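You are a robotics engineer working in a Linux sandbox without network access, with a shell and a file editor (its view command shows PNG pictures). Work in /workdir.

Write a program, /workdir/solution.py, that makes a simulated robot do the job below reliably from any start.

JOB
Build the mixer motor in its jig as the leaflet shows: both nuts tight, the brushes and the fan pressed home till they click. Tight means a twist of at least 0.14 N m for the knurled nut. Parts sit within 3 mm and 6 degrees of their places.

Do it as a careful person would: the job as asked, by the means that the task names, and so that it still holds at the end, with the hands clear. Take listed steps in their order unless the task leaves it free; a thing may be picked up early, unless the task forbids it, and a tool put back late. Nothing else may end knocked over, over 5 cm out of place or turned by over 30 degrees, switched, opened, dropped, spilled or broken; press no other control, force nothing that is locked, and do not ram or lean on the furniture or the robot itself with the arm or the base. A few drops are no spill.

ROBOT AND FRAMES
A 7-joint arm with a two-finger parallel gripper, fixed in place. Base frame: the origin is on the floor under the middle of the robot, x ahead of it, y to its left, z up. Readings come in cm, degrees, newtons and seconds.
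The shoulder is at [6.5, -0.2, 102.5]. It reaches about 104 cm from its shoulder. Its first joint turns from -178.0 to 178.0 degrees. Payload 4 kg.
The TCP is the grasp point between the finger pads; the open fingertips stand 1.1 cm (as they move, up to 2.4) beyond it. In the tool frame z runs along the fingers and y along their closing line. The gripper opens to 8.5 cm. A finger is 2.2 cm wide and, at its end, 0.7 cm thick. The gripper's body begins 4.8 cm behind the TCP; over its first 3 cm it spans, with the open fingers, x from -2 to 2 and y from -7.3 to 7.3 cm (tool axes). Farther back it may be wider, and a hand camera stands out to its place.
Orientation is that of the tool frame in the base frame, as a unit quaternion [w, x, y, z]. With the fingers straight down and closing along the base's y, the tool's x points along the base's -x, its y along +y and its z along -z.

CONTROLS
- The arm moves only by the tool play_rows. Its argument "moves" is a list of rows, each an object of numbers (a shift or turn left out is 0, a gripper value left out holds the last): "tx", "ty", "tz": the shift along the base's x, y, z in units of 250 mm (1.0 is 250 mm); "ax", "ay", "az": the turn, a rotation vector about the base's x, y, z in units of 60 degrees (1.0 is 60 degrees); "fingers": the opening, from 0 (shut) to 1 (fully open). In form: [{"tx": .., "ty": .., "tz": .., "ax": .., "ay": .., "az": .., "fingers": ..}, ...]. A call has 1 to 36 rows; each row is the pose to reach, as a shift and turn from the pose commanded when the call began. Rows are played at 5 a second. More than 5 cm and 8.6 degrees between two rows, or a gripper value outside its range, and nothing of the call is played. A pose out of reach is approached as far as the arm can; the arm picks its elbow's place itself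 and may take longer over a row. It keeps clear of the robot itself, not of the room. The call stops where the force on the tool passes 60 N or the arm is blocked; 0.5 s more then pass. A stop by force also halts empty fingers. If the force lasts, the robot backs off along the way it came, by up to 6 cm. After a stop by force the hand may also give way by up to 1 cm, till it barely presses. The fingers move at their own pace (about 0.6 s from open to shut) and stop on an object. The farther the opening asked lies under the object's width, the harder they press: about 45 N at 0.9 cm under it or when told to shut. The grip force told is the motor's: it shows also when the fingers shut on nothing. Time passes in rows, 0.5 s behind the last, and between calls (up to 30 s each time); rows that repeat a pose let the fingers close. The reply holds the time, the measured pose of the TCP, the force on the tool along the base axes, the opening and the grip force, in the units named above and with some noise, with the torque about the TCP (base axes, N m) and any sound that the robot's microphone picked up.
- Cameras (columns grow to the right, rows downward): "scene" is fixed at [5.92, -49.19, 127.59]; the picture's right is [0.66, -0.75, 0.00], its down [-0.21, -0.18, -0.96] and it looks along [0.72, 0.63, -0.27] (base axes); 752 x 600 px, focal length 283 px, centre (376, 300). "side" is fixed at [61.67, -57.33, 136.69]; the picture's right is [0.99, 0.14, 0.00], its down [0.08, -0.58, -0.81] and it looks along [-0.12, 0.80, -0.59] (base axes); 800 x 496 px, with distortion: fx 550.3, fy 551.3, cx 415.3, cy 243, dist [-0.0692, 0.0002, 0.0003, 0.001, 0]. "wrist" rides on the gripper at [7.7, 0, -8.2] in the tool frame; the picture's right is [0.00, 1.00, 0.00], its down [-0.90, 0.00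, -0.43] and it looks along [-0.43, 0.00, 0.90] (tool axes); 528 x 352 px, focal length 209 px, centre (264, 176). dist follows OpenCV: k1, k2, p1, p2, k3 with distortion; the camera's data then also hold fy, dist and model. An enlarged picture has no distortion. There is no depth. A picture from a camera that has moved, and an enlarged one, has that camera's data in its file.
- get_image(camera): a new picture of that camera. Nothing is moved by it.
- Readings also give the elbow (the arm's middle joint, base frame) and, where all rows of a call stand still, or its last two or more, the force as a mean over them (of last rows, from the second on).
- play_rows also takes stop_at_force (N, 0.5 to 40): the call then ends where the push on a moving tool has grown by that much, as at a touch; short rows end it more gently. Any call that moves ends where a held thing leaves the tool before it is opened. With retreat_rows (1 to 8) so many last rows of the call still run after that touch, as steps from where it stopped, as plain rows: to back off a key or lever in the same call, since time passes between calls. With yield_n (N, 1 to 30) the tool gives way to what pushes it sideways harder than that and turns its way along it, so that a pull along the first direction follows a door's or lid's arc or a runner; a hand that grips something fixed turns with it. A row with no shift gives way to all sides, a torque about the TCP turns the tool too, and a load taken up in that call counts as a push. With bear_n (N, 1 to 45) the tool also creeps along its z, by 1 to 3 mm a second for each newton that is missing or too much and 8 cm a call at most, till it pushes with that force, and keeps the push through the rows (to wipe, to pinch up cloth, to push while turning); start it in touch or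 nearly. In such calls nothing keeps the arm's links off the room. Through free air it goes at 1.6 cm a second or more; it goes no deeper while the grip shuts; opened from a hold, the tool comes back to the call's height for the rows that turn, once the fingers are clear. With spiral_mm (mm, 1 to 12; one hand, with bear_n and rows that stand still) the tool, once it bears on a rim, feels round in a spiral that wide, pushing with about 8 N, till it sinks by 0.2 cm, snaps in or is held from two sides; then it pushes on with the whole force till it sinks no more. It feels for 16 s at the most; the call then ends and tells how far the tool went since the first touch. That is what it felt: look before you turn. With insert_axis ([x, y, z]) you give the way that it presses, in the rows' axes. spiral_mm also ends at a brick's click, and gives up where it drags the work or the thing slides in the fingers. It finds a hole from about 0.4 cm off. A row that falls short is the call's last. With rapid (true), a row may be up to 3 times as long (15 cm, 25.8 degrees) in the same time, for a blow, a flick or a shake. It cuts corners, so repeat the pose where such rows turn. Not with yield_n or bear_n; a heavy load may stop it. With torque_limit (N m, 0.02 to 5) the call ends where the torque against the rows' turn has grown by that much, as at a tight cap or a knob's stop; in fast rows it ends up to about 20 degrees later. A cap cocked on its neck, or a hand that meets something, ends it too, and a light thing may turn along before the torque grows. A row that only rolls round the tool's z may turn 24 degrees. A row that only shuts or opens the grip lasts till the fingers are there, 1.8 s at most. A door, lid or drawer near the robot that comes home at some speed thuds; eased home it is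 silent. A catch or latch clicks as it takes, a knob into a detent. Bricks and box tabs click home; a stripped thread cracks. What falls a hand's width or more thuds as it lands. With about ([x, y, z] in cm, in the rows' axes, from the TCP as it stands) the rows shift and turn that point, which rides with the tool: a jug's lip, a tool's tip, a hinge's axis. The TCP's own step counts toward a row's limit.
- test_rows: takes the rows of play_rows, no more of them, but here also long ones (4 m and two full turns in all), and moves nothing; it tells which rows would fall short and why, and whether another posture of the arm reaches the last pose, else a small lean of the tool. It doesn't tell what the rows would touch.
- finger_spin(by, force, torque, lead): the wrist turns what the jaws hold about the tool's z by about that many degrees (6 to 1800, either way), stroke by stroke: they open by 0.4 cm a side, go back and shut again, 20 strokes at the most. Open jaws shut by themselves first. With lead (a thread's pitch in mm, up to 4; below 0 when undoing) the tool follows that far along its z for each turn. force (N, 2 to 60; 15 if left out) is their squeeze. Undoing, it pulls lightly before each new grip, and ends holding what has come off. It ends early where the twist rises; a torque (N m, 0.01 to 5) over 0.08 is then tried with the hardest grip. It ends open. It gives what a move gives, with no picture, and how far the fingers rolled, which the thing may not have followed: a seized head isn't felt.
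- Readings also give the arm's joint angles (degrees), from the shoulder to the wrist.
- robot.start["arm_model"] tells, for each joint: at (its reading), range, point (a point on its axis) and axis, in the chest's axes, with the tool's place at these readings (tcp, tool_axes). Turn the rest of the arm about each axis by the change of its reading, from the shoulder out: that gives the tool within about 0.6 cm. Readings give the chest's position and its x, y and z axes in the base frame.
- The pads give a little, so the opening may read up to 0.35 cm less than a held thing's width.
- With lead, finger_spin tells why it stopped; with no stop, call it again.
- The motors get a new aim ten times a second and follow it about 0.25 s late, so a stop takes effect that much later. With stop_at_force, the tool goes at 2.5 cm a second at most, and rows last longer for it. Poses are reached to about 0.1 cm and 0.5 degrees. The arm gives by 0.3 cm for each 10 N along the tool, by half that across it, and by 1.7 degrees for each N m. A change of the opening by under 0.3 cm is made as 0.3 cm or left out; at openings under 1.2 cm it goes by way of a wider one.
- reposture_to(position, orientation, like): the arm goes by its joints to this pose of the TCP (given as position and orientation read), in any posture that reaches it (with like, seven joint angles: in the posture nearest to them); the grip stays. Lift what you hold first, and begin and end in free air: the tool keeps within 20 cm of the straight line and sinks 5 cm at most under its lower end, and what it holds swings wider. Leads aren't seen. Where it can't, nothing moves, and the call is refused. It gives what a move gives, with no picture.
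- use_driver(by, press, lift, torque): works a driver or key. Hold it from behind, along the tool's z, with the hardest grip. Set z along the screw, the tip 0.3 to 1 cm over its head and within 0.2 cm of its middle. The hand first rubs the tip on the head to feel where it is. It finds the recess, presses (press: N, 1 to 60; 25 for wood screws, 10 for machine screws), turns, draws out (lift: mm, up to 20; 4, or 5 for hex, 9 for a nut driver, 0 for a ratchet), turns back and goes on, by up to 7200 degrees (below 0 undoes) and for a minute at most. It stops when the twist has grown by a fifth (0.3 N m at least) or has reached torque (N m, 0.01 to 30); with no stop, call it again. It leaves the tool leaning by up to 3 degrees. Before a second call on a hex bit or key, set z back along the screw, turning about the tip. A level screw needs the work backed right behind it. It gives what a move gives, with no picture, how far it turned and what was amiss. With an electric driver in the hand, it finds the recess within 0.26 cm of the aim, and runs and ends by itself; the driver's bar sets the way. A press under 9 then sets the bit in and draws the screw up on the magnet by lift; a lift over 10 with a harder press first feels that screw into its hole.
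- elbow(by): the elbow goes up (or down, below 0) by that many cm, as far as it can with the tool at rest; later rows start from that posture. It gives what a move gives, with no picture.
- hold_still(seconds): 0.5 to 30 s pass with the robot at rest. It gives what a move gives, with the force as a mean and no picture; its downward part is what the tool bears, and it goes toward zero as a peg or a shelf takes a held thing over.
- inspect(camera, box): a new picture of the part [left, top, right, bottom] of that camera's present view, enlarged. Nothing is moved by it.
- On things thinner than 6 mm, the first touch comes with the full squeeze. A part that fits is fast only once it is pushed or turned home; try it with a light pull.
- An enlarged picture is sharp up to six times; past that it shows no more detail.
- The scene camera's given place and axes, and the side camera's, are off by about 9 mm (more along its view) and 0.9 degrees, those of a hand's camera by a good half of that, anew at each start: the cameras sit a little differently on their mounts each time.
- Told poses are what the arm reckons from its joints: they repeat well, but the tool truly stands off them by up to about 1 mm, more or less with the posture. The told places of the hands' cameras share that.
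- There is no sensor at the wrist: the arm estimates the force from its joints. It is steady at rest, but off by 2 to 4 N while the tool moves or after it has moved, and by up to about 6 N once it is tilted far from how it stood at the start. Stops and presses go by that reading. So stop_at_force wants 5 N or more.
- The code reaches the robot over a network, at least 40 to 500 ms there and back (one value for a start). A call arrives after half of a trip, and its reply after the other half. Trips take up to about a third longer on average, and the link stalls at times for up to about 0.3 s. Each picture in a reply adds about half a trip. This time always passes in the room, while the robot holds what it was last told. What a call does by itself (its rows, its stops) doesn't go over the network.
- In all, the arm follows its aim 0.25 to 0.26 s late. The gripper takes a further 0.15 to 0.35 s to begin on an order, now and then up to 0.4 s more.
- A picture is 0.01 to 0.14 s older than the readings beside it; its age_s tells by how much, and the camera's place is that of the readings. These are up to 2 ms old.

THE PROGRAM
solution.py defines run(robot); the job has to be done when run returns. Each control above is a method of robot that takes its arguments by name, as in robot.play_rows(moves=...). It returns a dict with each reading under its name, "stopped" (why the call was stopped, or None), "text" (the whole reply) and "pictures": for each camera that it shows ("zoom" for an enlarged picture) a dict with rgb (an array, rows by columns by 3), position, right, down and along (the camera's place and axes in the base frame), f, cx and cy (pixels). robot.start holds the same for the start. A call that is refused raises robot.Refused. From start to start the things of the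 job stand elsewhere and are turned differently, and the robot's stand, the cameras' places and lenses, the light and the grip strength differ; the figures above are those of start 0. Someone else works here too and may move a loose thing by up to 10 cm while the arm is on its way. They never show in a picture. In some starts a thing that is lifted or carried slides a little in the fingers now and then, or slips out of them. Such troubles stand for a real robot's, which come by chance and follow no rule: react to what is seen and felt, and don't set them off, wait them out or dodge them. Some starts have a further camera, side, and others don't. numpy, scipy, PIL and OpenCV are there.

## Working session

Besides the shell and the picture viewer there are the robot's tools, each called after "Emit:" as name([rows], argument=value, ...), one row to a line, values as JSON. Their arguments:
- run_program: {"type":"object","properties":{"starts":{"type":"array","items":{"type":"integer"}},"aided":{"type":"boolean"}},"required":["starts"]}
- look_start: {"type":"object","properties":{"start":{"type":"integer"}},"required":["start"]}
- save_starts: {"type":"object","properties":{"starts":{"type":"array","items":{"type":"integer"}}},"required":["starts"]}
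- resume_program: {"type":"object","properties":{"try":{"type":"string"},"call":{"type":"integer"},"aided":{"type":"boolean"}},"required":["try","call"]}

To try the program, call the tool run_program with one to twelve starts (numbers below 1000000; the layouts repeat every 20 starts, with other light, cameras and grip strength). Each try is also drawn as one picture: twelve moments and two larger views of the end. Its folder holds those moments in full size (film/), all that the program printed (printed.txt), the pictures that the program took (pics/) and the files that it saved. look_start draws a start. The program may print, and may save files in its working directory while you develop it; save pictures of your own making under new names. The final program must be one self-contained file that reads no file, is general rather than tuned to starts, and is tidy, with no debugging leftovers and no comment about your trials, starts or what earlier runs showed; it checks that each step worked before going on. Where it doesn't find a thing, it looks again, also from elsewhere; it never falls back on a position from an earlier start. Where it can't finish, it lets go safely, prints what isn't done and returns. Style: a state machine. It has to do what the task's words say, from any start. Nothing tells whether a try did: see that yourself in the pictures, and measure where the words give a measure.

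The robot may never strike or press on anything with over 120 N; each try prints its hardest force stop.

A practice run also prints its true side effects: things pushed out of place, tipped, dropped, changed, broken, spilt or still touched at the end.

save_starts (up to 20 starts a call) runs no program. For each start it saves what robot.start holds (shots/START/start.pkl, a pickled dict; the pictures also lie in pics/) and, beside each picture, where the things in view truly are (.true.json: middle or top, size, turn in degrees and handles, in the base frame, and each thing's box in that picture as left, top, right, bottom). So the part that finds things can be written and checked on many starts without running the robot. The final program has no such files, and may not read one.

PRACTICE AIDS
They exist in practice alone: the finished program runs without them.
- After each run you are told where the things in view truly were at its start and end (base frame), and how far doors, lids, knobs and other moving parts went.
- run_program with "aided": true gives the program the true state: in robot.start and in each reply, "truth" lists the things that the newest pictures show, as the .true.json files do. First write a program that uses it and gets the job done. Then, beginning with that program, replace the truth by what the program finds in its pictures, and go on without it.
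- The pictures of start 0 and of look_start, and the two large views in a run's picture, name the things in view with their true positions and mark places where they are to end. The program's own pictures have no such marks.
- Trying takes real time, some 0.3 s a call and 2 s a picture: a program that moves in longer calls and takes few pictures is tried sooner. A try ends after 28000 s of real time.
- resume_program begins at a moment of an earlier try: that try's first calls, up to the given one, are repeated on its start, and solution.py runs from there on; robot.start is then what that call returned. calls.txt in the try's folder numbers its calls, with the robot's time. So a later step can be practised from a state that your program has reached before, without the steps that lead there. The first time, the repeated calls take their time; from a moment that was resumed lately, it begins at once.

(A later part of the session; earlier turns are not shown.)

Emit:
run_program(starts=[220,221,223,228,231,236], aided=true)

```text
start 220: the program ran to its end; ended at 3293 s after 2247 calls; force stops 0; side effects: none; picture: runs/055_start220/film.png
truly, at the start (base frame, cm): lower bracket middle [65.4, 28.6, 80.3], turned -40.0 degrees; sealed bearing middle [48.6, 6.5, 73.7], turned -92.0 degrees; mixer armature middle [45.2, 65.8, 73.8], turned 61.0 degrees; air baffle middle [43.6, 53.8, 72.8], turned 18.0 degrees; field coil middle [53.5, 39.3, 75.6], turned -100.0 degrees; upper bracket middle [41.6, 28.5, 73.7], turned -44.0 degrees; sealed bearing middle [48.4, 0.5, 73.7], turned -92.0 degrees; spacer sleeve middle [65.8, 19.4, 74.1], turned -167.0 degrees; spacer sleeve middle [57.8, 27.0, 74.1], turned -179.0 degrees; knurled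 nut middle [77.9, -7.8, 72.8], turned -47.0 degrees; carbon brush middle [65.5, 6.0, 72.7], turned -93.0 degrees; knurled nut middle [48.3, -12.9, 72.8], turned 24.0 degrees; carbon brush middle [62.4, -4.5, 72.7], turned -75.0 degrees; cooling fan middle [57.1, -10.6, 72.8], turned 50.0 degrees; parts board middle [44.9, 0.6, 73.0], turned -92.0 degrees
truly, at the end (base frame, cm): 
done 14 None dropped

start 221: the program ran to its end; ended at 5270 s after 3595 calls; force stops 0; side effects: mix foot on the floor; mix field on the floor; mix head was dropped, not set down; mix foot was dropped, not set down; mix armature was dropped, not set down; mix field was dropped, not set down; picture: runs/055_start221/film.png
truly, at the start (base frame, cm): lower bracket middle [32.9, 61.8, 80.3], turned -40.0 degrees; sealed bearing middle [47.8, 29.2, 73.7], turned -48.0 degrees; mixer armature middle [5.2, 72.6, 73.8], turned 47.0 degrees; air baffle middle [2.7, 63.8, 72.8], turned -28.0 degrees; field coil middle [17.5, 49.1, 75.6], turned 8.0 degrees; upper bracket middle [43.2, 55.0, 73.7], turned -57.0 degrees; sealed bearing middle [51.8, 24.7, 73.7], turned -48.0 degrees; spacer sleeve middle [33.0, 31.9, 74.1], turned 58.0 degrees; spacer sleeve middle [59.8, 8.8, 74.1], turned 172.0 degrees; knurled nut middle [51.1, 33.7, 72.8], turned 4.0 degrees; carbon brush middle [60.2, 29.2, 72.7], turned -71.0 degrees; knurled nut middle [60.7, 36.2, 72.8], turned 57.0 degrees; carbon brush middle [68.8, 29.4, 72.7], turned -70.0 degrees; cooling fan middle [53.3, 47.0, 72.8], turned 13.0 degrees; parts board middle [49.1, 22.4, 73.0], turned -48.0 degrees
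truly, at the end (base frame, cm): 
done 14 None no fan is to be found

start 223: the program ran to its end; ended at 8845 s after 4571 calls; force stops 0; side effects: mix armature on the floor; mix nut0 on the floor; picture: runs/055_start223/film.png
truly, at the start (base frame, cm): lower bracket middle [20.2, 60.5, 80.3], turned -160.0 degrees; sealed bearing middle [46.5, 38.7, 73.7], turned -45.0 degrees; mixer armature middle [37.5, 59.8, 73.8], turned 75.0 degrees; air baffle middle [5.9, 68.6, 72.8], turned -45.0 degrees; field coil middle [43.4, 67.3, 75.6], turned 142.0 degrees; upper bracket middle [42.4, 51.9, 73.7], turned -149.0 degrees; sealed bearing middle [50.8, 34.5, 73.7], turned -45.0 degrees; spacer sleeve middle [19.5, 50.3, 74.1], turned -149.0 degrees; spacer sleeve middle [33.4, 36.5, 74.1], turned -144.0 degrees; knurled nut middle [24.2, 49.5, 72.8], turned -159.0 degrees; carbon brush middle [59.4, 37.2, 72.7], turned -50.0 degrees; knurled nut middle [62.6, 45.9, 72.8], turned -173.0 degrees; carbon brush middle [66.2, 43.6, 72.7], turned -30.0 degrees; cooling fan middle [56.3, 18.0, 72.8], turned -106.0 degrees; parts board middle [48.3, 32.0, 73.0], turned -45.0 degrees
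truly, at the end (base frame, cm): 
done 14 None no fan is to be found

start 228: the program ran to its end; ended at 7611 s after 4683 calls; force stops 0; side effects: mix baffle on the floor; mix field on the floor; mix head was dropped, not set down; mix armature was dropped, not set down; mix field was dropped, not set down; picture: runs/055_start228/film.png
truly, at the start (base frame, cm): lower bracket middle [67.3, 32.7, 80.3], turned 66.0 degrees; sealed bearing middle [54.2, 25.2, 73.7], turned -42.0 degrees; mixer armature middle [31.3, 41.8, 73.8], turned 136.0 degrees; air baffle middle [23.4, 46.7, 72.8], turned 72.0 degrees; field coil middle [38.5, 57.3, 75.6], turned -97.0 degrees; upper bracket middle [58.9, 45.0, 73.7], turned 142.0 degrees; sealed bearing middle [58.6, 21.2, 73.7], turned -42.0 degrees; spacer sleeve middle [64.7, 5.1, 74.1], turned 125.0 degrees; spacer sleeve middle [33.1, 29.8, 74.1], turned 123.0 degrees; knurled nut middle [51.4, 39.6, 72.8], turned -162.0 degrees; carbon brush middle [67.1, 23.1, 72.7], turned -45.0 degrees; knurled nut middle [39.3, 24.4, 72.8], turned -134.0 degrees; carbon brush middle [73.3, 28.0, 72.7], turned -22.0 degrees; cooling fan middle [76.2, 22.5, 72.8], turned -168.0 degrees; parts board middle [56.3, 18.6, 73.0], turned -42.0 degrees
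truly, at the end (base frame, cm): lower bracket middle [43.3, 35.4, 82.1], turned 136.0 degrees; sealed bearing middle [38.9, 57.2, 72.3], turned -26.0 degrees; mixer armature middle [32.1, 49.6, 73.8], turned 84.0 degrees; air baffle middle [2.1, 63.3, 0.8], turned -39.0 degrees; field coil middle [25.4, 108.3, 2.8], turned -109.0 degrees; upper bracket middle [59.8, 42.7, 73.7], turned 158.0 degrees; sealed bearing middle [58.7, 21.1, 73.7], turned -57.0 degrees; spacer sleeve middle [64.7, 5.1, 74.1], turned 125.0 degrees; spacer sleeve middle [64.2, 31.0, 74.1], turned -72.0 degrees; knurled nut middle [48.4, 50.5, 72.8], turned 165.0 degrees; carbon brush middle [71.3, 9.2, 72.7], turned 59.0 degrees; knurled nut middle [33.2, 30.9, 73.0], turned 68.0 degrees; carbon brush middle [73.4, 28.0, 72.7], turned -22.0 degrees; cooling fan middle [65.5, 14.0, 73.6], turned -153.0 degrees; parts board middle [56.4, 18.6, 73.0], turned -42.0 degrees
done 14 None dropped

start 231: the program ran to its end; ended at 3939 s after 2747 calls; force stops 0; side effects: mix field on the floor; mix armature was dropped, not set down; mix head was dropped, not set down; mix field was dropped, not set down; picture: runs/055_start231/film.png
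truly, at the start (base frame, cm): lower bracket middle [28.4, 53.2, 80.3], turned -149.0 degrees; sealed bearing middle [48.5, 30.3, 73.7], turned -41.0 degrees; mixer armature middle [47.1, 51.6, 73.8], turned 153.0 degrees; air baffle middle [4.5, 70.6, 72.8], turned -91.0 degrees; field coil middle [19.7, 47.1, 75.6], turned -41.0 degrees; upper bracket middle [38.5, 61.3, 73.7], turned 65.0 degrees; sealed bearing middle [53.1, 26.4, 73.7], turned -41.0 degrees; spacer sleeve middle [38.0, 28.1, 74.1], turned -22.0 degrees; spacer sleeve middle [47.1, 41.1, 74.1], turned -113.0 degrees; knurled nut middle [40.6, 51.6, 72.8], turned 11.0 degrees; carbon brush middle [54.9, 42.1, 72.7], turned -44.0 degrees; knurled nut middle [62.1, 45.7, 72.8], turned -96.0 degrees; carbon brush middle [64.7, 35.9, 72.7], turned -48.0 degrees; cooling fan middle [67.1, 17.9, 72.8], turned 120.0 degrees; drilled block middle [18.2, 67.7, 73.2], turned -45.0 degrees
truly, at the end (base frame, cm): lower bracket middle [29.0, 51.0, 80.3], turned -129.0 degrees; sealed bearing middle [44.6, 34.5, 72.3], turned -31.0 degrees; mixer armature middle [59.9, 29.0, 73.8], turned 45.0 degrees; air baffle middle [4.7, 70.1, 72.8], turned -98.0 degrees; field coil middle [-120.8, 58.8, 2.8], turned -97.0 degrees; upper bracket middle [47.2, 58.7, 73.7], turned 95.0 degrees; sealed bearing middle [43.2, 36.7, 72.3], turned -48.0 degrees; spacer sleeve middle [50.3, 49.2, 72.6], turned 29.0 degrees; spacer sleeve middle [40.5, 43.4, 75.9], turned -122.0 degrees; knurled nut middle [40.7, 51.4, 72.8], turned 11.0 degrees; carbon brush middle [46.9, 44.7, 72.7], turned 48.0 degrees; knurled nut middle [19.6, 54.4, 72.8], turned -139.0 degrees; carbon brush middle [63.2, 35.7, 72.7], turned -94.0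 degrees; cooling fan middle [35.2, 42.3, 74.6], turned 144.0 degrees
done 14 None no fan is to be found

start 236: the program ran to its end; ended at 8486 s after 4932 calls; force stops 0; side effects: mix foot on the floor; mix field on the floor; mix head was dropped, not set down; mix foot was dropped, not set down; mix field was dropped, not set down; mix armature was dropped, not set down; picture: runs/055_start236/film.png
truly, at the start (base frame, cm): lower bracket middle [35.2, 62.4, 80.3], turned 80.0 degrees; sealed bearing middle [50.0, 35.2, 73.7], turned -45.0 degrees; mixer armature middle [16.8, 64.1, 73.8], turned 35.0 degrees; air baffle middle [5.9, 67.6, 72.8], turned -164.0 degrees; field coil middle [21.3, 47.5, 75.6], turned 163.0 degrees; upper bracket middle [33.4, 41.1, 73.7], turned -159.0 degrees; sealed bearing middle [54.3, 31.0, 73.7], turned -45.0 degrees; spacer sleeve middle [61.5, 39.2, 74.1], turned -75.0 degrees; spacer sleeve middle [42.7, 23.6, 74.1], turned 177.0 degrees; knurled nut middle [39.7, 28.7, 72.8], turned -124.0 degrees; carbon brush middle [54.2, 39.9, 72.7], turned -48.0 degrees; knurled nut middle [47.4, 22.4, 72.8], turned 19.0 degrees; carbon brush middle [73.4, 33.0, 72.7], turned -43.0 degrees; cooling fan middle [49.4, 47.3, 72.8], turned 179.0 degrees; parts board middle [51.8, 28.5, 73.0], turned -45.0 degrees
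truly, at the end (base frame, cm): lower bracket middle [59.1, 9.9, 1.5], turned -140.0 degrees; sealed bearing middle [50.0, 35.2, 73.7], turned -45.0 degrees; mixer armature middle [16.8, 64.9, 73.8], turned 36.0 degrees; air baffle middle [32.6, 38.8, 72.9], turned -85.0 degrees; field coil middle [17.6, 53.0, 2.8], turned 60.0 degrees; upper bracket middle [38.3, 44.4, 75.5], turned -43.0 degrees; sealed bearing middle [54.3, 31.0, 73.7], turned -45.0 degrees; spacer sleeve middle [61.4, 39.3, 74.1], turned -75.0 degrees; spacer sleeve middle [41.6, 28.9, 72.6], turned -144.0 degrees; knurled nut middle [71.7, 6.9, 72.8], turned 145.0 degrees; carbon brush middle [24.6, 52.3, 72.7], turned 155.0 degrees; knurled nut middle [56.5, 42.5, 72.8], turned -179.0 degrees; carbon brush middle [28.6, 61.9, 72.7], turned 59.0 degrees; cooling fan middle [40.4, 46.4, 78.1], turned -133.0 degrees
done 14 None no fan is to be found
```

```bash
cd /workdir && ls && ls runs | tail -12 && wc -l src/*.py && grep -h "RESULT\|TRUTH" runs/055*/log.txt | cut -c1-220
```

```text
__pycache__
dev
lg
mk.sh
pics
runs
shots
solution.py
src
start0
tr
truth_all.txt
054_start206
054_start207
054_start208
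054_start209
054_start215
054_start216
055_start220
055_start221
055_start223
055_start228
055_start231
055_start236
    11 src/00_head.py
   253 src/10_geometry.py
    54 src/20_parts.py
    53 src/22_models.py
   207 src/30_vision.py
   178 src/40_arm.py
   140 src/45_world.py
    51 src/48_colour.py
    72 src/50_survey.py
   294 src/55_census.py
   156 src/60_grasp.py
    99 src/62_staging.py
   214 src/70_hand.py
   626 src/80_job.py
    11 src/90_run.py
  2419 total
[191] RESULT lower bracket ok troubles 1 searches 2 
[279] RESULT lower bearing ok troubles 1 searches 2 
[366] RESULT air baffle ok troubles 1 searches 2 
[481] RESULT field coil ok troubles 1 searches 2 
[954] RESULT armature FAIL troubles 2 searches 9 no armature is to be found
[954] TRUTH [([45.2, 65.9, 73.8], 90), ([45.2, 65.8, 77.8], 90), ([73.0, 3.0, 80.7], 91), ([67.6, -17.5, 76.8], 90), ([67.4, -17.5, 73.8], 90), ([67.3, -17.4, 77.8], 90), ([50.0, 24.8, 94.0], 1), ([50.4, 27.2, 82.4], 16)
[1058] RESULT sleeve ok troubles 1 searches 2 
[1144] RESULT sleeve ok troubles 1 searches 2 
[1607] RESULT upper bracket FAIL troubles 4 searches 9 no upper bracket is to be found
[1607] TRUTH [([41.6, 28.5, 73.7], 0)]
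[1813] RESULT upper bearing ok troubles 3 searches 4 
[1897] RESULT nut ok troubles 1 searches 2 
[1982] RESULT nut ok troubles 1 searches 2 
[2070] RESULT brush ok troubles 1 searches 2 
[2158] RESULT brush ok troubles 1 searches 2 
[2246] RESULT fan ok troubles 1 searches 2 
[175] RESULT lower bracket ok troubles 1 searches 2 
[613] RESULT lower bearing FAIL troubles 13 searches 7 there is no way to grasp the bearing
[613] TRUTH [([47.8, 29.2, 73.7], 0), ([51.8, 24.7, 73.7], 0)]
[706] RESULT air baffle ok troubles 1 searches 2 
[1198] RESULT field coil FAIL troubles 3 searches 9 no field coil is to be found
[1198] TRUTH [([17.5, 49.1, 75.6], 0), ([17.5, 49.1, 79.6], 0), ([17.5, 49.0, 95.1], 0), ([3.2, 37.3, 7.3], 156)]
[1292] RESULT armature ok troubles 1 searches 2 
[1556] RESULT sleeve ok troubles 3 searches 3 
[1735] RESULT sleeve ok troubles 2 searches 3 
[1873] RESULT upper bracket ok troubles 1 searches 2 
[2644] RESULT upper bearing FAIL troubles 13 searches 13 the bearing is not where it was seen
[2644] TRUTH [([47.8, 29.2, 73.7], 0), ([51.8, 24.7, 73.7], 0)]
[2736] RESULT nut ok troubles 1 searches 2 
[2878] RESULT nut ok troubles 1 searches 2 
[2996] RESULT brush ok troubles 1 searches 2 
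[3108] RESULT brush ok troubles 1 searches 2 
[3594] RESULT fan FAIL troubles 3 searches 9 no fan is to be found
[3594] TRUTH [([53.6, 47.1, 72.8], 0)]
[275] RESULT lower bracket ok troubles 2 searches 3 
[365] RESULT lower bearing ok troubles 1 searches 2 
[456] RESULT air baffle ok troubles 1 searches 2 
[675] RESULT field coil ok troubles 2 searches 3 
[1143] RESULT armature FAIL troubles 3 searches 9 no armature is to be found
[1143] TRUTH [([37.5, 59.8, 73.8], 90), ([36.9, 58.7, 73.8], 90), ([37.0, 58.6, 77.6], 87), ([56.3, 5.9, 80.4], 85), ([71.5, 6.8, 76.7], 88), ([71.4, 6.8, 73.8], 90)]
[1261] RESULT sleeve ok troubles 1 searches 2 
[1376] RESULT sleeve ok troubles 1 searches 2 
[1865] RESULT upper bracket FAIL troubles 5 searches 9 no upper bracket is to be found
[1865] TRUTH [([42.4, 52.0, 73.8], 0), ([42.3, 52.0, 77.8], 0), ([48.8, 50.2, 73.7], 0)]
[1975] RESULT upper bearing ok troubles 1 searches 2 
[2472] RESULT nut ok troubles 7 searches 8 
[3226] RESULT nut FAIL troubles 13 searches 13 the nut is not where it was seen
[3226] TRUTH [([24.2, 49.5, 72.8], 0), ([62.6, 45.9, 72.8], 0)]
[3600] RESULT brush ok troubles 9 searches 6 
[4051] RESULT brush FAIL troubles 1 searches 9 no brush is to be found
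[4051] TRUTH [([59.4, 37.2, 72.7], 90), ([66.2, 43.6, 72.7], 90)]
[4570] RESULT fan FAIL troubles 7 searches 9 no fan is to be found
[4570] TRUTH [([56.3, 18.0, 72.8], 0)]
[171] RESULT lower bracket ok troubles 1 searches 2 
[610] RESULT lower bearing FAIL troubles 13 searches 7 the bearing is not where it was seen
[610] TRUTH [([54.2, 25.2, 73.7], 0), ([58.6, 21.2, 73.7], 0)]
[1093] RESULT air baffle FAIL troubles 2 searches 9 no air baffle is to be found
[1093] TRUTH [([23.3, 46.7, 72.9], 0), ([23.3, 46.7, 76.8], 0), ([42.4, 35.2, 94.2], 0), ([26.1, 27.6, 55.6], 151), ([2.1, 63.3, 0.8], 0)]
[1626] RESULT field coil FAIL troubles 9 searches 9 no field coil is to be found
[1626] TRUTH [([38.5, 57.3, 75.6], 0), ([38.5, 57.2, 79.6], 0), ([38.6, 57.3, 95.0], 0), ([22.7, 63.3, 77.2], 90)]
[1739] RESULT armature ok troubles 1 searches 2 
[1927] RESULT sleeve ok troubles 2 searches 3 
[2532] RESULT sleeve ok troubles 9 searches 9 
[3032] RESULT upper bracket FAIL troubles 4 searches 9 no upper bracket is to be found
[3032] TRUTH [([59.0, 45.0, 73.8], 0), ([59.0, 45.1, 77.8], 0), ([58.4, 44.5, 88.8], 0), ([59.8, 42.7, 73.7], 180)]
[3830] RESULT upper bearing FAIL troubles 13 searches 13 dropped
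[3830] TRUTH [([58.5, 21.2, 77.6], 0), ([58.6, 21.2, 94.4], 1), ([54.2, 25.2, 73.7], 0), ([58.7, 21.2, 73.7], 0)]
[3970] RESULT nut ok troubles 1 searches 2 
[4359] RESULT nut FAIL troubles 13 searches 4 the fingers missed the nut
[4359] TRUTH [([51.4, 39.6, 72.8], 0), ([51.4, 39.7, 76.8], 0), ([39.4, 38.0, 95.5], 0), ([37.4, 37.1, 74.6], 180), ([37.4, 37.0, 78.6], 180), ([26.2, 41.4, 76.0], 91), ([26.4, 41.3, 73.0], 90), ([26.4, 41.3, 77.0], 90),
[4456] RESULT brush ok troubles 1 searches 2 
[4567] RESULT brush ok troubles 1 searches 2 
[4681] RESULT fan ok troubles 1 searches 2 
[168] RESULT lower bracket ok troubles 1 searches 2 
[264] RESULT lower bearing ok troubles 1 searches 2 
[356] RESULT air baffle ok troubles 1 searches 2 
[829] RESULT field coil FAIL troubles 1 searches 9 no field coil is to be found
[829] TRUTH [([19.7, 47.1, 75.6], 0), ([19.7, 47.1, 79.6], 0), ([19.7, 47.1, 84.1], 0), ([-25.8, 30.6, 19.2], 163), ([-120.8, 58.8, 2.8], 90)]
[945] RESULT armature ok troubles 1 searches 2 
[1034] RESULT sleeve ok troubles 1 searches 2 
[1144] RESULT sleeve ok troubles 1 searches 2 
[1645] RESULT upper bracket FAIL troubles 5 searches 9 no upper bracket is to be found
[1645] TRUTH [([38.6, 61.3, 73.8], 0), ([38.6, 61.3, 77.7], 0), ([38.1, 60.4, 93.3], 0), ([47.2, 58.7, 73.7], 180)]
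[1735] RESULT upper bearing ok troubles 1 searches 2 
[1829] RESULT nut ok troubles 1 searches 2 
[2070] RESULT nut ok troubles 3 searches 4 
[2160] RESULT brush ok troubles 1 searches 2 
[2251] RESULT brush ok troubles 1 searches 2 
[2746] RESULT fan FAIL troubles 5 searches 9 no fan is to be found
[2746] TRUTH [([67.2, 17.9, 72.8], 0), ([67.1, 17.9, 76.9], 0), ([35.1, 42.2, 97.3], 0), ([35.2, 42.3, 74.6], 0)]
[197] RESULT lower bracket ok troubles 1 searches 2 
[630] RESULT lower bearing FAIL troubles 13 searches 7 there is no way to grasp the bearing
[630] TRUTH [([50.0, 35.2, 73.7], 0), ([54.3, 31.0, 73.7], 0)]
[1111] RESULT air baffle FAIL troubles 3 searches 9 no air baffle is to be found
[1111] TRUTH [([5.9, 67.6, 72.9], 0), ([5.9, 67.6, 76.9], 0), ([38.7, 45.8, 92.7], 0), ([34.4, 41.3, 74.9], 162), ([32.5, 38.9, 72.9], 180)]
[1594] RESULT field coil FAIL troubles 3 searches 9 no field coil is to be found
[1594] TRUTH [([21.3, 47.5, 75.6], 0), ([21.3, 47.6, 79.6], 0), ([30.3, 47.4, 97.3], 0), ([-15.2, 50.5, 5.3], 72), ([17.6, 53.0, 2.8], 90)]
[1680] RESULT armature ok troubles 1 searches 2 
[2089] RESULT sleeve ok troubles 8 searches 6 
[2704] RESULT sleeve FAIL troubles 13 searches 10 there is no way to grasp the sleeve
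[2704] TRUTH [([42.8, 23.6, 74.1], 0), ([42.7, 23.6, 78.1], 0), ([39.9, 40.2, 93.8], 0), ([61.4, 39.2, 78.0], 0), ([61.4, 39.3, 74.1], 0), ([41.6, 28.9, 72.6], 90)]
[3180] RESULT upper bracket FAIL troubles 2 searches 9 no upper bracket is to be found
[3180] TRUTH [([33.4, 41.0, 73.8], 0), ([33.4, 41.1, 77.7], 0), ([69.4, 18.1, 76.7], 0), ([69.5, 18.2, 73.8], 0), ([69.5, 18.3, 77.8], 0), ([38.7, 45.8, 96.2], 0), ([38.3, 44.4, 75.5], 180)]
[3949] RESULT upper bearing FAIL troubles 13 searches 13 the bearing is not where it was seen
[3949] TRUTH [([50.0, 35.2, 73.7], 0), ([54.3, 31.0, 73.7], 0)]
[4038] RESULT nut ok troubles 1 searches 2 
[4155] RESULT nut ok troubles 1 searches 2 
[4245] RESULT brush ok troubles 1 searches 2 
[4382] RESULT brush ok troubles 1 searches 2 
[4931] RESULT fan FAIL troubles 5 searches 10 no fan is to be found
[4931] TRUTH [([49.4, 47.4, 72.8], 0), ([49.4, 47.3, 76.8], 0), ([40.2, 46.2, 97.3], 0), ([40.4, 46.4, 78.1], 0)]
```

```bash
cd /workdir && cat dev/h_drop.py && cat dev/final.py && cat mk.sh
```

```text
# drop every part once, recover it, and put it back without assembling
import random
WHICH = globals().get('WHICH', range(14)); ASSEMBLE = globals().get('ASSEMBLE', False); CHANCE = globals().get('CHANCE', 1)
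_bring, _leave, _choose = Job.bring, Job.leave, Job.choose
def skip(self, how):
    log('RESULT', self.step.title, how, 'troubles', self.troubles, 'searches', self.searches, self.reason if how != 'ok' else '')
    if how == 'ok': self.part.fitted = True
    else:
        log('TRUTH', true(self.step.kind))
        t = Thing(self.step.kind, pose((-50, -50 - 20 * len(self.done), 0))); t.fitted = True
        if len(self.bench.all(t.kind)) < KINDS[t.kind].count: self.bench.things.append(t)
        elif self.part.kind == t.kind: self.part.fitted = True
    self.done.append(self.part); self.troubles, self.searches = 0, 1
    return 'choose'
def bring(self):
    arm = self.arm; dropped = self.__dict__.setdefault('dropped', set()); rnd = random.Random(LOG['robot'].calls + int(1000 * arm.eye.mount[0, 3]))
    if len(self.done) not in dropped and len(self.done) in WHICH:
        dropped.add(len(self.done))
        placing = best_placing(arm, self.room(), self.step, self.frame, self.hold, self.grasp.grip.width)
        if placing.home is not None and rnd.random() < CHANCE:
            self.bias, self.placing = np.eye(4), placing
            self.arm.heard, self.fast, self.mends = [], self.step.kind not in MENDS, 0
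            path = route(arm, self.room(), self.goal(self.step.lead + self.step.hover), arm.opening, 2.5)
            arm.play(path[:rnd.randint(2, len(path))]); arm.gripping = False
            arm.set_fingers(self.grasp.grip.width + 0.3); log('DROP', self.held.kind, fmt(arm.tool[:3, 3]))
            arm.robot.hold_still(seconds=2); log('LIES', true(self.held.kind))
            raise Trouble('dropped', 'slipped')
    if ASSEMBLE: return _bring(self)
    self.check_hold(); self.edge_on(self.origin, 0.3); self.let_go(); arm.go(arm.tool @ shift(z=-4.5), 0.8)
    return skip(self, 'ok')
def leave(self):
    _leave(self)
    return None if len(self.done) == 14 or ASSEMBLE or not self.bench else skip(self, 'FAIL')
def choose(self):
    while not ASSEMBLE and len(self.done) < 14 and len(self.done) not in WHICH: self.done.append(None)
    return _choose(self)
Job.bring, Job.leave, Job.choose = bring, leave, choose
if not ASSEMBLE:
    Job.frame = property(lambda self: self.jig.pose @ shift(z=1.0))
    def trace(self):
        self.bench.things.remove(self.part); return 'survey'
    Job.trace = trace
# build the clean solution.py
import ast,glob,sys,builtins
src=''.join(open(f).read() for f in sorted(glob.glob('/workdir/src/*.py')))
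drop=set()
for n in ast.walk(ast.parse(src)):
    if isinstance(n,ast.Expr) and isinstance(n.value,ast.Call) and getattr(n.value.func,'id','')=='note': drop|=set(range(n.lineno,n.end_lineno+1))
out=''.join(l for i,l in enumerate(src.splitlines(True),1) if i not in drop)
tree=ast.parse(out)
loads={n.id for n in ast.walk(tree) if isinstance(n,ast.Name) and isinstance(n.ctx,ast.Load)}|{n.attr for n in ast.walk(tree) if isinstance(n,ast.Attribute) and isinstance(n.ctx,ast.Load)}|{n.value for n in ast.walk(tree) if isinstance(n,ast.Constant) and isinstance(n.value,str)}
for f in ast.walk(tree):
    if isinstance(f,(ast.FunctionDef,ast.ClassDef)) and f.name not in loads and not f.name.startswith('__') and f.name!='run': print('unused def',f.name)
    if isinstance(f,ast.FunctionDef):
        L={n.id for n in ast.walk(f) if isinstance(n,ast.Name) and isinstance(n.ctx,ast.Load)}
        S={n.id for n in ast.walk(f) if isinstance(n,ast.Name) and isinstance(n.ctx,ast.Store)}|{a.arg for a in f.args.args}
        if S-L-{'_','self'}: print('unused in',f.name,S-L-{'_','self'})
    if isinstance(f,ast.Attribute) and isinstance(f.ctx,ast.Store) and f.attr not in loads: print('unused attr',f.attr)
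for n in tree.body:
    for t in ast.walk(n) if isinstance(n,ast.Assign) else ():
        if isinstance(t,ast.Name) and isinstance(t.ctx,ast.Store) and t.id not in loads and t.id!='_': print('unused global',t.id)
open(sys.argv[1] if len(sys.argv)>1 else '/workdir/solution.py','w').write(out)
print(len(out.splitlines()),'lines; longest',max(map(len,out.splitlines())),'; over 120:',sum(len(l)>120 for l in out.splitlines()))
#!/bin/bash
# mk.sh [resume.pkl] [stop tuple] [from state] [hook file]
cd /workdir
{ cat src/*.py; echo "RESUME = '$1'; STOP = ${2:-None}; FROM_STATE = '$3'"; cat dev/harness.py; [ -n "$4" ] && cat $4; } > solution.py
python -m py_compile solution.py
```

```bash
cd /workdir && python dev/final.py && cat src/00_head.py src/10_geometry.py src/20_parts.py src/22_models.py
```

```text
unused in keep_to {'pixels'}
unused in anchor {'share'}
unused in pinch {'score'}
2388 lines; longest 155 ; over 120: 68
"""Builds the mixer motor in its jig, in the leaflet's order.

`Job` is a state machine. It surveys the bench with the hand camera, calibrates that camera on the jig
and takes stock of the parts. Each step then runs through

    choose -> plan -> pick -> bring -> aim -> insert or plug -> release, seat, screw or pinch -> verify

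A part that can't be fitted as it lies is first set down elsewhere. A state whose check fails raises
`Trouble`, which names the state that deals with it: recover, withdraw, slipped, trace or a new survey.
The last state, leave, lets go and draws the hand clear.
"""
import contextlib
import copy
import itertools
import math
import re
from collections import namedtuple

import cv2
import numpy as np
from scipy.ndimage import binary_fill_holes, distance_transform_edt, maximum_filter
from scipy.optimize import least_squares
from scipy.spatial import cKDTree
from scipy.spatial.transform import Rotation

X, Y, Z = np.eye(3)


# ---------------------------------------------------------------- geometry
# Lengths are in cm and angles in degrees; a pose is a 4 x 4 matrix.

def unit(v):
    v = np.asarray(v, float)
    return v / math.hypot(*v)


def turn(axis, angle):
    x, y, z = unit(axis).tolist()
    c, s = math.cos(math.radians(angle)), math.sin(math.radians(angle))
    k = 1 - c
    return np.array([(c + x * x * k, x * y * k - z * s, x * z * k + y * s),
                     (x * y * k + z * s, c + y * y * k, y * z * k - x * s),
                     (x * z * k - y * s, y * z * k + x * s, c + z * z * k)])


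def rotvec(matrix):
    return Rotation.from_matrix(matrix[:3, :3]).as_rotvec(degrees=True)


def pose(position=(0, 0, 0), rotation=np.eye(3)):
    result = np.eye(4)
    result[:3, :3], result[:3, 3] = rotation, position
    return result


def shift(x=0.0, y=0.0, z=0.0):
    return pose((x, y, z))


def spin(axis, angle):
    return pose(rotation=turn(axis, angle))


def twist(six):
    """The pose for a shift (first three numbers) and a rotation vector (last three)."""
    return pose(six[:3], Rotation.from_rotvec(six[3:], degrees=True).as_matrix())


def inv(p):
    return pose(-p[:3, :3].T @ p[:3, 3], p[:3, :3].T)


def carry(p, points):
    return np.asarray(points, float) @ p[:3, :3].T + p[:3, 3]


def wrap(angle, period=360):
    return (angle + period / 2) % period - period / 2


def heading(v):
    return math.degrees(math.atan2(v[1], v[0]))


def between(a, b):
    return math.degrees(math.acos(max(-1.0, min(1.0, unit(a) @ unit(b)))))


def swing(a, b):
    """The smallest rotation that takes direction a to direction b."""
    axis = np.cross(a, b)
    return turn(axis, between(a, b)) if np.linalg.norm(axis) > 1e-9 else np.eye(3)


def blend(a, b, share):
    rotation = Rotation.from_rotvec(rotvec(b @ inv(a)) * share, degrees=True).as_matrix()
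    return pose(a[:3, 3] + (b[:3, 3] - a[:3, 3]) * share, rotation @ a[:3, :3])


def apart(a, b):
    return float(np.linalg.norm(a[:3, 3] - b[:3, 3]))


def tool_down(yaw):
    """Fingers straight down, the hand camera standing out toward this heading."""
    return turn(Z, yaw) @ np.diag([1.0, -1.0, -1.0])


class Prism:
    """A rectangle with rounded corners, raised from z0 to z1 while it widens by `flare`."""

    def __init__(self, length, width, radius, z0, z1, at=(0, 0), angle=0, flare=0.0, cut=False):
        self.half, self.radius = np.array([length, width]) / 2, radius
        self.z0, self.z1, self.flare, self.cut = z0, z1, flare, cut
        self.at, self.axes = np.array(at, float), turn(Z, angle)[:2, :2]
        self.rims, self.sides = (0, 1), not cut

    def shows(self, rims=(), sides=False):
        """Say which rims (0 foot, 1 top) and whether the sides make edges in a picture."""
        self.rims, self.sides = rims, sides
        return self

    def covers(self, points):
        q = np.abs((points[..., :2] - self.at) @ self.axes) - self.half + self.radius
        qx, qy = q[..., 0], q[..., 1]
        gap = np.hypot(np.maximum(qx, 0), np.maximum(qy, 0)) + np.minimum(np.maximum(qx, qy), 0)
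        t = (points[..., 2] - self.z0) / (self.z1 - self.z0)
        return (t >= 0) & (t <= 1) & (gap < self.radius + self.flare * t)

    def outline(self, step):
        """Points round the foot, and their outward normals."""
        core, points, normals = self.half - self.radius, [], []
        corners = np.array([(1, 1), (-1, 1), (-1, -1), (1, -1), (1, 1)]) * core
        for i in range(4):
            count = math.ceil(self.radius * math.pi / 2 / step)
            for a in (i + (np.arange(count) + 0.5) / count) * math.pi / 2:
                normals.append((math.cos(a), math.sin(a)))
                points.append(corners[i] + self.radius * np.array(normals[-1]))
            side = (math.cos((i + 1) * math.pi / 2), math.sin((i + 1) * math.pi / 2))
            count = round(np.linalg.norm(corners[i + 1] - corners[i]) / step)
            for t in (np.arange(count) + 0.5) / max(count, 1):
                normals.append(side)
                points.append(corners[i] * (1 - t) + corners[i + 1] * t + self.radius * np.array(side))
        return np.array(points) @ self.axes.T + self.at, np.array(normals) @ self.axes.T


def disc(diameter, z0, z1, at=(0, 0), top=None, cut=False):
    flare = 0.0 if top is None else (top - diameter) / 2
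    return Prism(diameter, diameter, diameter / 2, z0, z1, at, flare=flare, cut=cut)


def hole(diameter, z0, z1, at=(0, 0), top=None):
    return disc(diameter, z0, z1, at, top, cut=True)


class Solid:
    """Prisms added and cut in order; it knows its creases, its skin and what it hides."""
    CELL = 0.05

    def __init__(self, prisms, step=0.15):
        self.prisms, self.step = prisms, step
        rims = [np.c_[p + n * prism.flare * t, np.full(len(p), z)]
                for prism in prisms if not prism.cut for p, n in [prism.outline(0.1)]
                for t, z in ((0, prism.z0), (1, prism.z1))]
        self.low, self.high = np.vstack(rims).min(0), np.vstack(rims).max(0)
        self.middle = (self.low + self.high) / 2
        self.size = np.linalg.norm(self.high - self.low) / 2
        self.cell = max(self.CELL, (np.prod(self.high - self.low) / 3e6) ** (1 / 3))
        axes = [np.arange(a + self.cell / 2, b, self.cell) for a, b in zip(self.low, self.high)]
        plane = np.stack(np.meshgrid(axes[0], axes[1], [0.0], indexing="ij"), -1)[:, :, 0]
        self.grid = np.stack([self.covers(plane + Z * z, z) for z in axes[2]], -1)
        self.creases = self.find_creases()
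        self.walls = [(prism, *prism.outline(min(0.05, prism.radius / 3)))
                      for prism in prisms if prism.z1 - prism.z0 > 0.25 and prism.sides]
        self.skin = self.find_skin(max(0.3, 1.6 * step))
        self.zone = None

    def covers(self, points, level=None):
        inside = np.zeros(points.shape[:-1], bool)
        for prism in self.prisms:
            if level is None or prism.z0 <= level <= prism.z1:
                part = prism.covers(points)
                inside = inside & ~part if prism.cut else inside | part
        return inside

    def find_creases(self):
        """Rim points at which the surface folds: their places, tangents and outward directions."""
        angles = (np.arange(24) + 0.5) * math.pi / 12
        found = []
        for prism in self.prisms:
            p, n = prism.outline(self.step)
            n3 = np.c_[n, np.zeros(len(n))]
            ring = np.cos(angles)[:, None, None] * n3 + np.sin(angles)[:, None, None] * Z
            for t in prism.rims:
                points = np.c_[p + n * prism.flare * t, np.full(len(p), (prism.z0, prism.z1)[t])]
                inside = self.covers(points + 0.015 * ring)
                share = inside.mean(0)
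                keep = (share > 0.1) & (share < 0.9) & (np.abs(share - 0.5) > 0.07)
                outward = (ring * ~inside[..., None]).sum(0)[keep]
                outward /= np.linalg.norm(outward, axis=1, keepdims=True)
                found.append(np.hstack([points[keep], np.cross(Z, n3[keep]), outward]))
        found = np.vstack(found)
        twins = cKDTree(found[:, :3]).query_pairs(self.step / 4, output_type="ndarray")
        return np.delete(found, twins[:, 1], 0)

    def find_skin(self, step):
        padded = np.pad(self.grid, 1)
        core = padded.copy()
        for axis in range(3):
            core &= np.roll(padded, 1, axis) & np.roll(padded, -1, axis)
        points = (np.argwhere(padded & ~core) - 0.5) * self.cell + self.low
        points = points[np.argsort(-np.linalg.norm(points - self.middle, axis=1), kind="stable")]
        cells = np.floor(points / step).astype(int) @ np.array([1, 1 << 10, 1 << 20])
        return points[np.unique(cells, return_index=True)[1]]

    def contours(self, eye):
        """The creases and the walls' outlines, as seen from this point in the solid's frame."""
        found = [self.creases]
        for prism, p, n in self.walls:
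            height = prism.z1 - prism.z0
            facing = ((eye[:2] - p) * n).sum(1) - prism.flare / height * (eye[2] - prism.z0)
            count = math.ceil(height / self.step)
            t = ((np.arange(count) + 0.5) / count)[:, None]
            for i in np.flatnonzero(facing * np.roll(facing, 1) < 0):
                share = facing[i] / (facing[i] - facing[i - 1])
                outward = np.r_[unit(n[i] + (n[i - 1] - n[i]) * share), 0]
                run = outward * prism.flare + Z * height
                points = np.r_[p[i] + (p[i - 1] - p[i]) * share, prism.z0] + t * run
                found.append(np.hstack([points, np.tile(np.r_[unit(run), outward], (count, 1))]))
        lines = np.vstack(found[1:] + [np.zeros((0, 9))])
        bare = self.covers(lines[:, :3] - 0.03 * lines[:, 6:]) & ~self.covers(lines[:, :3] + 0.03 * lines[:, 6:])
        edges = np.vstack([self.creases, lines[bare]])
        return edges if self.zone is None else edges[self.zone(edges[:, :3])]

    def within(self, zone):
        """The same solid, showing only the contour points that pass this test."""
        part = copy.copy(self)
        part.zone = zone
        return part

    def hides(self, points, eye):
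        """Which points the solid hides from the eye (all in the solid's frame)."""
        rays = eye - points
        length = np.linalg.norm(rays, axis=1)
        rays /= length[:, None]
        enter, leave = ray_span(points, rays, self.low, self.high)
        enter, leave = np.maximum(enter, 0), np.minimum(leave, length)
        hidden, crossing = np.zeros(len(points), bool), np.flatnonzero(enter < leave)
        if len(crossing):
            t = np.arange(0, (leave - enter)[crossing].max(), 2 * self.cell, dtype=np.float32)
            first = (points + rays * enter[:, None] - self.low)[crossing] / self.cell
            cells = (first.astype(np.float32)[:, None]
                     + (rays[crossing] / self.cell).astype(np.float32)[:, None] * t[:, None]).astype(np.int32)
            cells = np.clip(cells, 0, np.array(self.grid.shape) - 1)
            solid = self.grid[cells[..., 0], cells[..., 1], cells[..., 2]]
            hidden[crossing] = (solid & (t < (leave - enter)[crossing, None])).any(1)
        return hidden


def ray_span(origins, rays, low, high):
    """Where rays enter and leave a box."""
    rays = np.where(np.abs(rays) < 1e-9, 1e-9, rays)
    a, b = (low - origins) / rays, (high - origins) / rays
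    return np.minimum(a, b).max(-1), np.maximum(a, b).min(-1)


# ---------------------------------------------------------------- the hand

def tip_reach(opening):
    """How far the fingertips stand beyond the TCP."""
    return 1.13 + math.sqrt(5.715 ** 2 - (opening / 2 - 0.55) ** 2) - 4.355


def hand_boxes(opening):
    """The hand as boxes in the tool's frame: low corners, high corners, radii of the upright edges."""
    tip, y = tip_reach(opening), opening / 2
    finger = [(1.1, y, y + 0.75, tip - 3.8, tip),
              (0.8, y + 0.7, y + 1.4, tip - 3.8, tip - 0.6),
              (1.95, y + 0.1, y + 1.7, tip - 5.2, tip - 3.8),
              (1.4, y + 0.1, y + 3.15, tip - 5.7, tip - 4.4),
              (1.95, 0.6 + y * 0.3, min(y + 4.4, 7.3), tip - 7.2, tip - 5.2),
              (1.95, 0.0, 6.2 + y * 0.26, -9.5, tip - 7.2)]
    boxes = [(-x, min(s * a, s * b), z0, x, max(s * a, s * b), z1, 0) for x, a, b, z0, z1 in finger for s in (1, -1)]
    boxes += [(-2.0, -3.8, -7.9, 2.0, 3.8, -4.8, 0),      # palm
              (-3.8, -3.8, -14.2, 3.8, 3.8, -7.9, 3.8),
              (-5.0, -1.6, -14.2, -3.5, 1.6, -10.0, 0),   # cable socket
              (3.0, -1.2, -14.0, 7.0, 1.2, -9.5, 0),      # camera and its bracket
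              (5.5, -2.3, -12.5, 11.0, 2.3, -6.4, 0),
              (0.0, -4.8, -19.0, 8.0, 4.8, -14.2, 1.5),
              (-4.8, -4.8, -36.0, 4.8, 4.8, -14.2, 4.8)]  # wrist
    boxes = np.array(boxes)
    return boxes[:, :3], boxes[:, 3:6], boxes[:, 6]


SEEN_BOXES = slice(0, 13)


def hand_gap(tool, opening, points, most=3.0):
    """The distance from the hand to the nearest of the points, up to `most`."""
    low, high, radius = hand_boxes(opening)
    local = carry(inv(tool), points)
    local = local[((local > low.min(0) - most) & (local < high.max(0) + most)).all(1)]
    gap = most
    for a, b, r in zip(low, high, radius):
        q = np.abs(local - (a + b) / 2) - (b - a) / 2
        q = q[q.max(1) < gap]
        if len(q):
            side = np.hypot(*np.maximum(q[:, :2] + r, 0).T) + np.minimum((q[:, :2] + r).max(1), 0) - r
            depth = np.minimum(np.maximum(side, q[:, 2]), 0)
            gap = min(gap, (np.hypot(np.maximum(side, 0), np.maximum(q[:, 2], 0)) + depth).min())
    return float(gap)


def hand_lowest(tool, opening):
    low, high, radius = hand_boxes(opening)
    up = tool[2, :3]
    half = (high - low) / 2 - radius[:, None] * (1, 1, 0)
    return float(((low + high) / 2 @ up - half @ np.abs(up) - radius * np.hypot(*up[:2])).min() + tool[2, 3])


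# ---------------------------------------------------------------- the things
# Each stands on z = 0 of its own frame; x runs from stud to stud.

STUD_X = 3.9
STUDS = ((STUD_X, 0), (-STUD_X, 0))
PEGS = [(x, 3.5) for x in (-6, 0, 6)]
FEET = [(a * 3.6, b * 1.6) for a in (1, -1) for b in (1, -1)]


def seat(z):
    """A bearing's seat on a plate whose top is at z."""
    return [disc(2.86, z, z + 0.4), hole(2.26, z, z + 0.32).shows((0,)), hole(2.26, z + 0.32, z + 0.4, top=2.42),
            hole(1.2, z - 0.6, z)]


SHAPES = {
    "jig": [Prism(15, 10, 0.02, 0, 1.8)]
           + [p for at in FEET for p in (hole(1.06, 1.0, 1.8, at).shows(), hole(1.06, 1.72, 1.8, at, top=1.22))]
           + [disc(0.8, 1.8, 1.83, (a * 6.5, b * 3.95)) for a in (1, -1) for b in (1, -1)],
    "board": [Prism(20, 12, 0.02, 0, 0.8)] + [disc(0.55, 0.8, 1.4, (x, -2.5)) for x in (-7.5, -2.5, 2.5, 7.5)]
             + [p for at in PEGS for p in (disc(1.4, 0.8, 1.4, at), disc(0.55, 1.4, 2.0, at))],
    "leaflet": [Prism(42, 29.7, 0.02, -0.2, 0, (0, 14.85))],
    "block": [Prism(8, 8, 0.02, 0, 2.4), hole(0.88, 0.6, 2.4).shows(), hole(0.88, 2.32, 2.4, top=1.04)],
    "lower bracket": [Prism(9.62, 5.02, 0.8, 1.12, 1.7)] + seat(1.7) + [disc(1.0, 0, 1.12, at) for at in FEET]
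                     + [p for at in STUDS for p in (disc(1.2, 1.7, 5.0, at), disc(0.58, 5.0, 16.6, at).shows((0,), True),
                                                    disc(0.58, 16.6, 16.7, at, top=0.4).shows((1,)))],
    "bearing": [disc(2.2, 0, 0.7), hole(1.9, 0.66, 0.7).shows((1,)), disc(1.2, 0.6, 0.7), hole(0.84, 0, 0.7)],
    "air baffle": [disc(6.1, 0, 1.7), Prism(9.2, 1.6, 0.75, 1.42, 1.7), hole(5.5, 0.3, 1.7), hole(3.9, 0, 0.3)]
                  + [hole(0.7, 1.42, 1.7, at) for at in STUDS],
    "field coil": [disc(5.7, 1.0, 6.2), Prism(9.18, 1.34, 0.66, 1.0, 6.2)]
                  + [Prism(4, 0.5, 0.02, 0.9, 6.3, (0, y), cut=True) for y in (3, -3)]
                  + [p.shows() for z0, z1 in ((0, 1.0), (6.2, 7.2))
                     for p in (disc(5.3, z0, z1), Prism(6, 1.5, 0.02, z0, z1, cut=True))]
                  + [hole(3.9, 0, 7.2).shows(), hole(3.9, 6.12, 6.2).shows((1,))]
                  + [p for at in STUDS for p in (hole(0.66, 0, 7, at).shows(), hole(0.66, 6.12, 6.2, at, top=0.82))],
    "armature": [disc(0.78, 0, 16.2), disc(0.6, 16.2, 17.6).shows((0,), True), disc(0.6, 17.6, 17.7, top=0.44).shows((1,)), disc(1.04, 1.9, 3.4, top=1.66),
                 disc(1.8, 3.4, 3.8, top=2.7).shows(), disc(2.7, 3.8, 4.6, top=3.3).shows(), disc(3.57, 4.6, 10),
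                 disc(3.3, 10, 10.8, top=2.8).shows(), disc(2.8, 10.8, 11.3, top=1.9).shows(),
                 disc(2.38, 11.33, 13.5), disc(1.12, 13.5, 14.62, top=0.95)],
    "sleeve": [disc(1.2, 0, 4.2), hole(0.66, 0, 4.2).shows(), hole(0.66, 4.12, 4.2, top=0.82).shows((1,)),
               hole(0.82, 0, 0.08, top=0.66).shows((0,))],
    "upper bracket": [Prism(9.42, 2.5, 0.8, 2.5, 3.1), Prism(2.2, 6.4, 0.3, 2.5, 3.1)] + seat(3.1)
                     + [Prism(1.68, 1.7, 0.02, 0, 2.5, (0, y)) for y in (2.35, -2.35)]
                     + [hole(0.7, 2.5, 3.1, at) for at in STUDS],
    "nut": [disc(1.3, 0, 0.7), disc(1.88, 0.7, 1.6), hole(0.65, 0, 1.6)],
    "brush": [Prism(1.7, 1.4, 0.1, 0, 1.4, (-0.85, 0)), Prism(1.7, 0.6, 0.02, 0.4, 1.0, (0.85, 0))],
    "fan": [disc(5, 0.05, 0.24), disc(1.6, 0, 1.6)]
           + [Prism(4.96, 0.14, 0.02, 0.24, 1.22, angle=a).shows((1,)) for a in range(0, 180, 30)] + [hole(0.64, 0, 1.6)],
}
COARSE = {"jig": 0.25, "board": 0.25, "block": 0.25, "leaflet": 0.6}
SOLIDS = {name: Solid(prisms, COARSE.get(name, 0.12)) for name, prisms in SHAPES.items()}
```

Emit:
run_program(starts=[210])

```text
start 210: the program ran to its end; ended at 1719 s after 791 calls; force stops 0; side effects: none; picture: runs/056_start210/film.png
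truly, at the start (base frame, cm): lower bracket middle [13.7, 54.1, 80.3], turned 123.0 degrees; sealed bearing middle [50.8, 28.0, 73.7], turned -44.0 degrees; mixer armature middle [29.7, 55.7, 73.8], turned 24.0 degrees; air baffle middle [44.6, 57.7, 72.8], turned -158.0 degrees; field coil middle [27.4, 48.7, 75.6], turned -52.0 degrees; upper bracket middle [69.2, 10.9, 73.7], turned -19.0 degrees; sealed bearing middle [55.2, 23.8, 73.7], turned -44.0 degrees; spacer sleeve middle [36.8, 31.1, 74.1], turned 99.0 degrees; spacer sleeve middle [48.0, 50.2, 74.1], turned 116.0 degrees; knurled nut middle [70.6, 31.8, 72.8], turned -82.0 degrees; carbon brush middle [59.0, 33.4, 72.7], turned -24.0 degrees; knurled nut middle [53.6, 18.3, 73.6], turned 49.0 degrees; carbon brush middle [63.6, 31.4, 72.7], turned -24.0 degrees; cooling fan middle [62.4, 35.3, 72.8], turned -26.0 degrees; parts board middle [52.8, 21.3, 73.0], turned -44.0 degrees
truly, at the end (base frame, cm): lower bracket middle [38.7, 38.8, 81.3], turned 134.0 degrees; sealed bearing middle [38.7, 38.8, 75.1], turned -47.0 degrees; mixer armature middle [38.7, 38.8, 82.6], turned -169.0 degrees; air baffle middle [38.7, 38.8, 77.5], turned -45.0 degrees; field coil middle [38.7, 38.7, 80.9], turned -45.0 degrees; upper bracket middle [38.7, 38.7, 86.9], turned 134.0 degrees; sealed bearing middle [38.7, 38.8, 88.9], turned -55.0 degrees; spacer sleeve middle [36.0, 41.6, 85.5], turned 97.0 degrees; spacer sleeve middle [41.4, 36.0, 85.5], turned 170.0 degrees; knurled nut middle [41.4, 36.0, 89.0], turned -27.0 degrees; carbon brush middle [36.4, 36.5, 86.0], turned -46.0 degrees; knurled nut middle [36.0, 41.6, 89.0], turned 105.0 degrees; carbon brush middle [41.1, 41.0, 86.0], turned 134.0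 degrees; cooling fan middle [38.7, 38.8, 90.9], turned -75.0 degrees; parts board middle [52.8, 21.3, 73.0], turned -44.0 degrees
```

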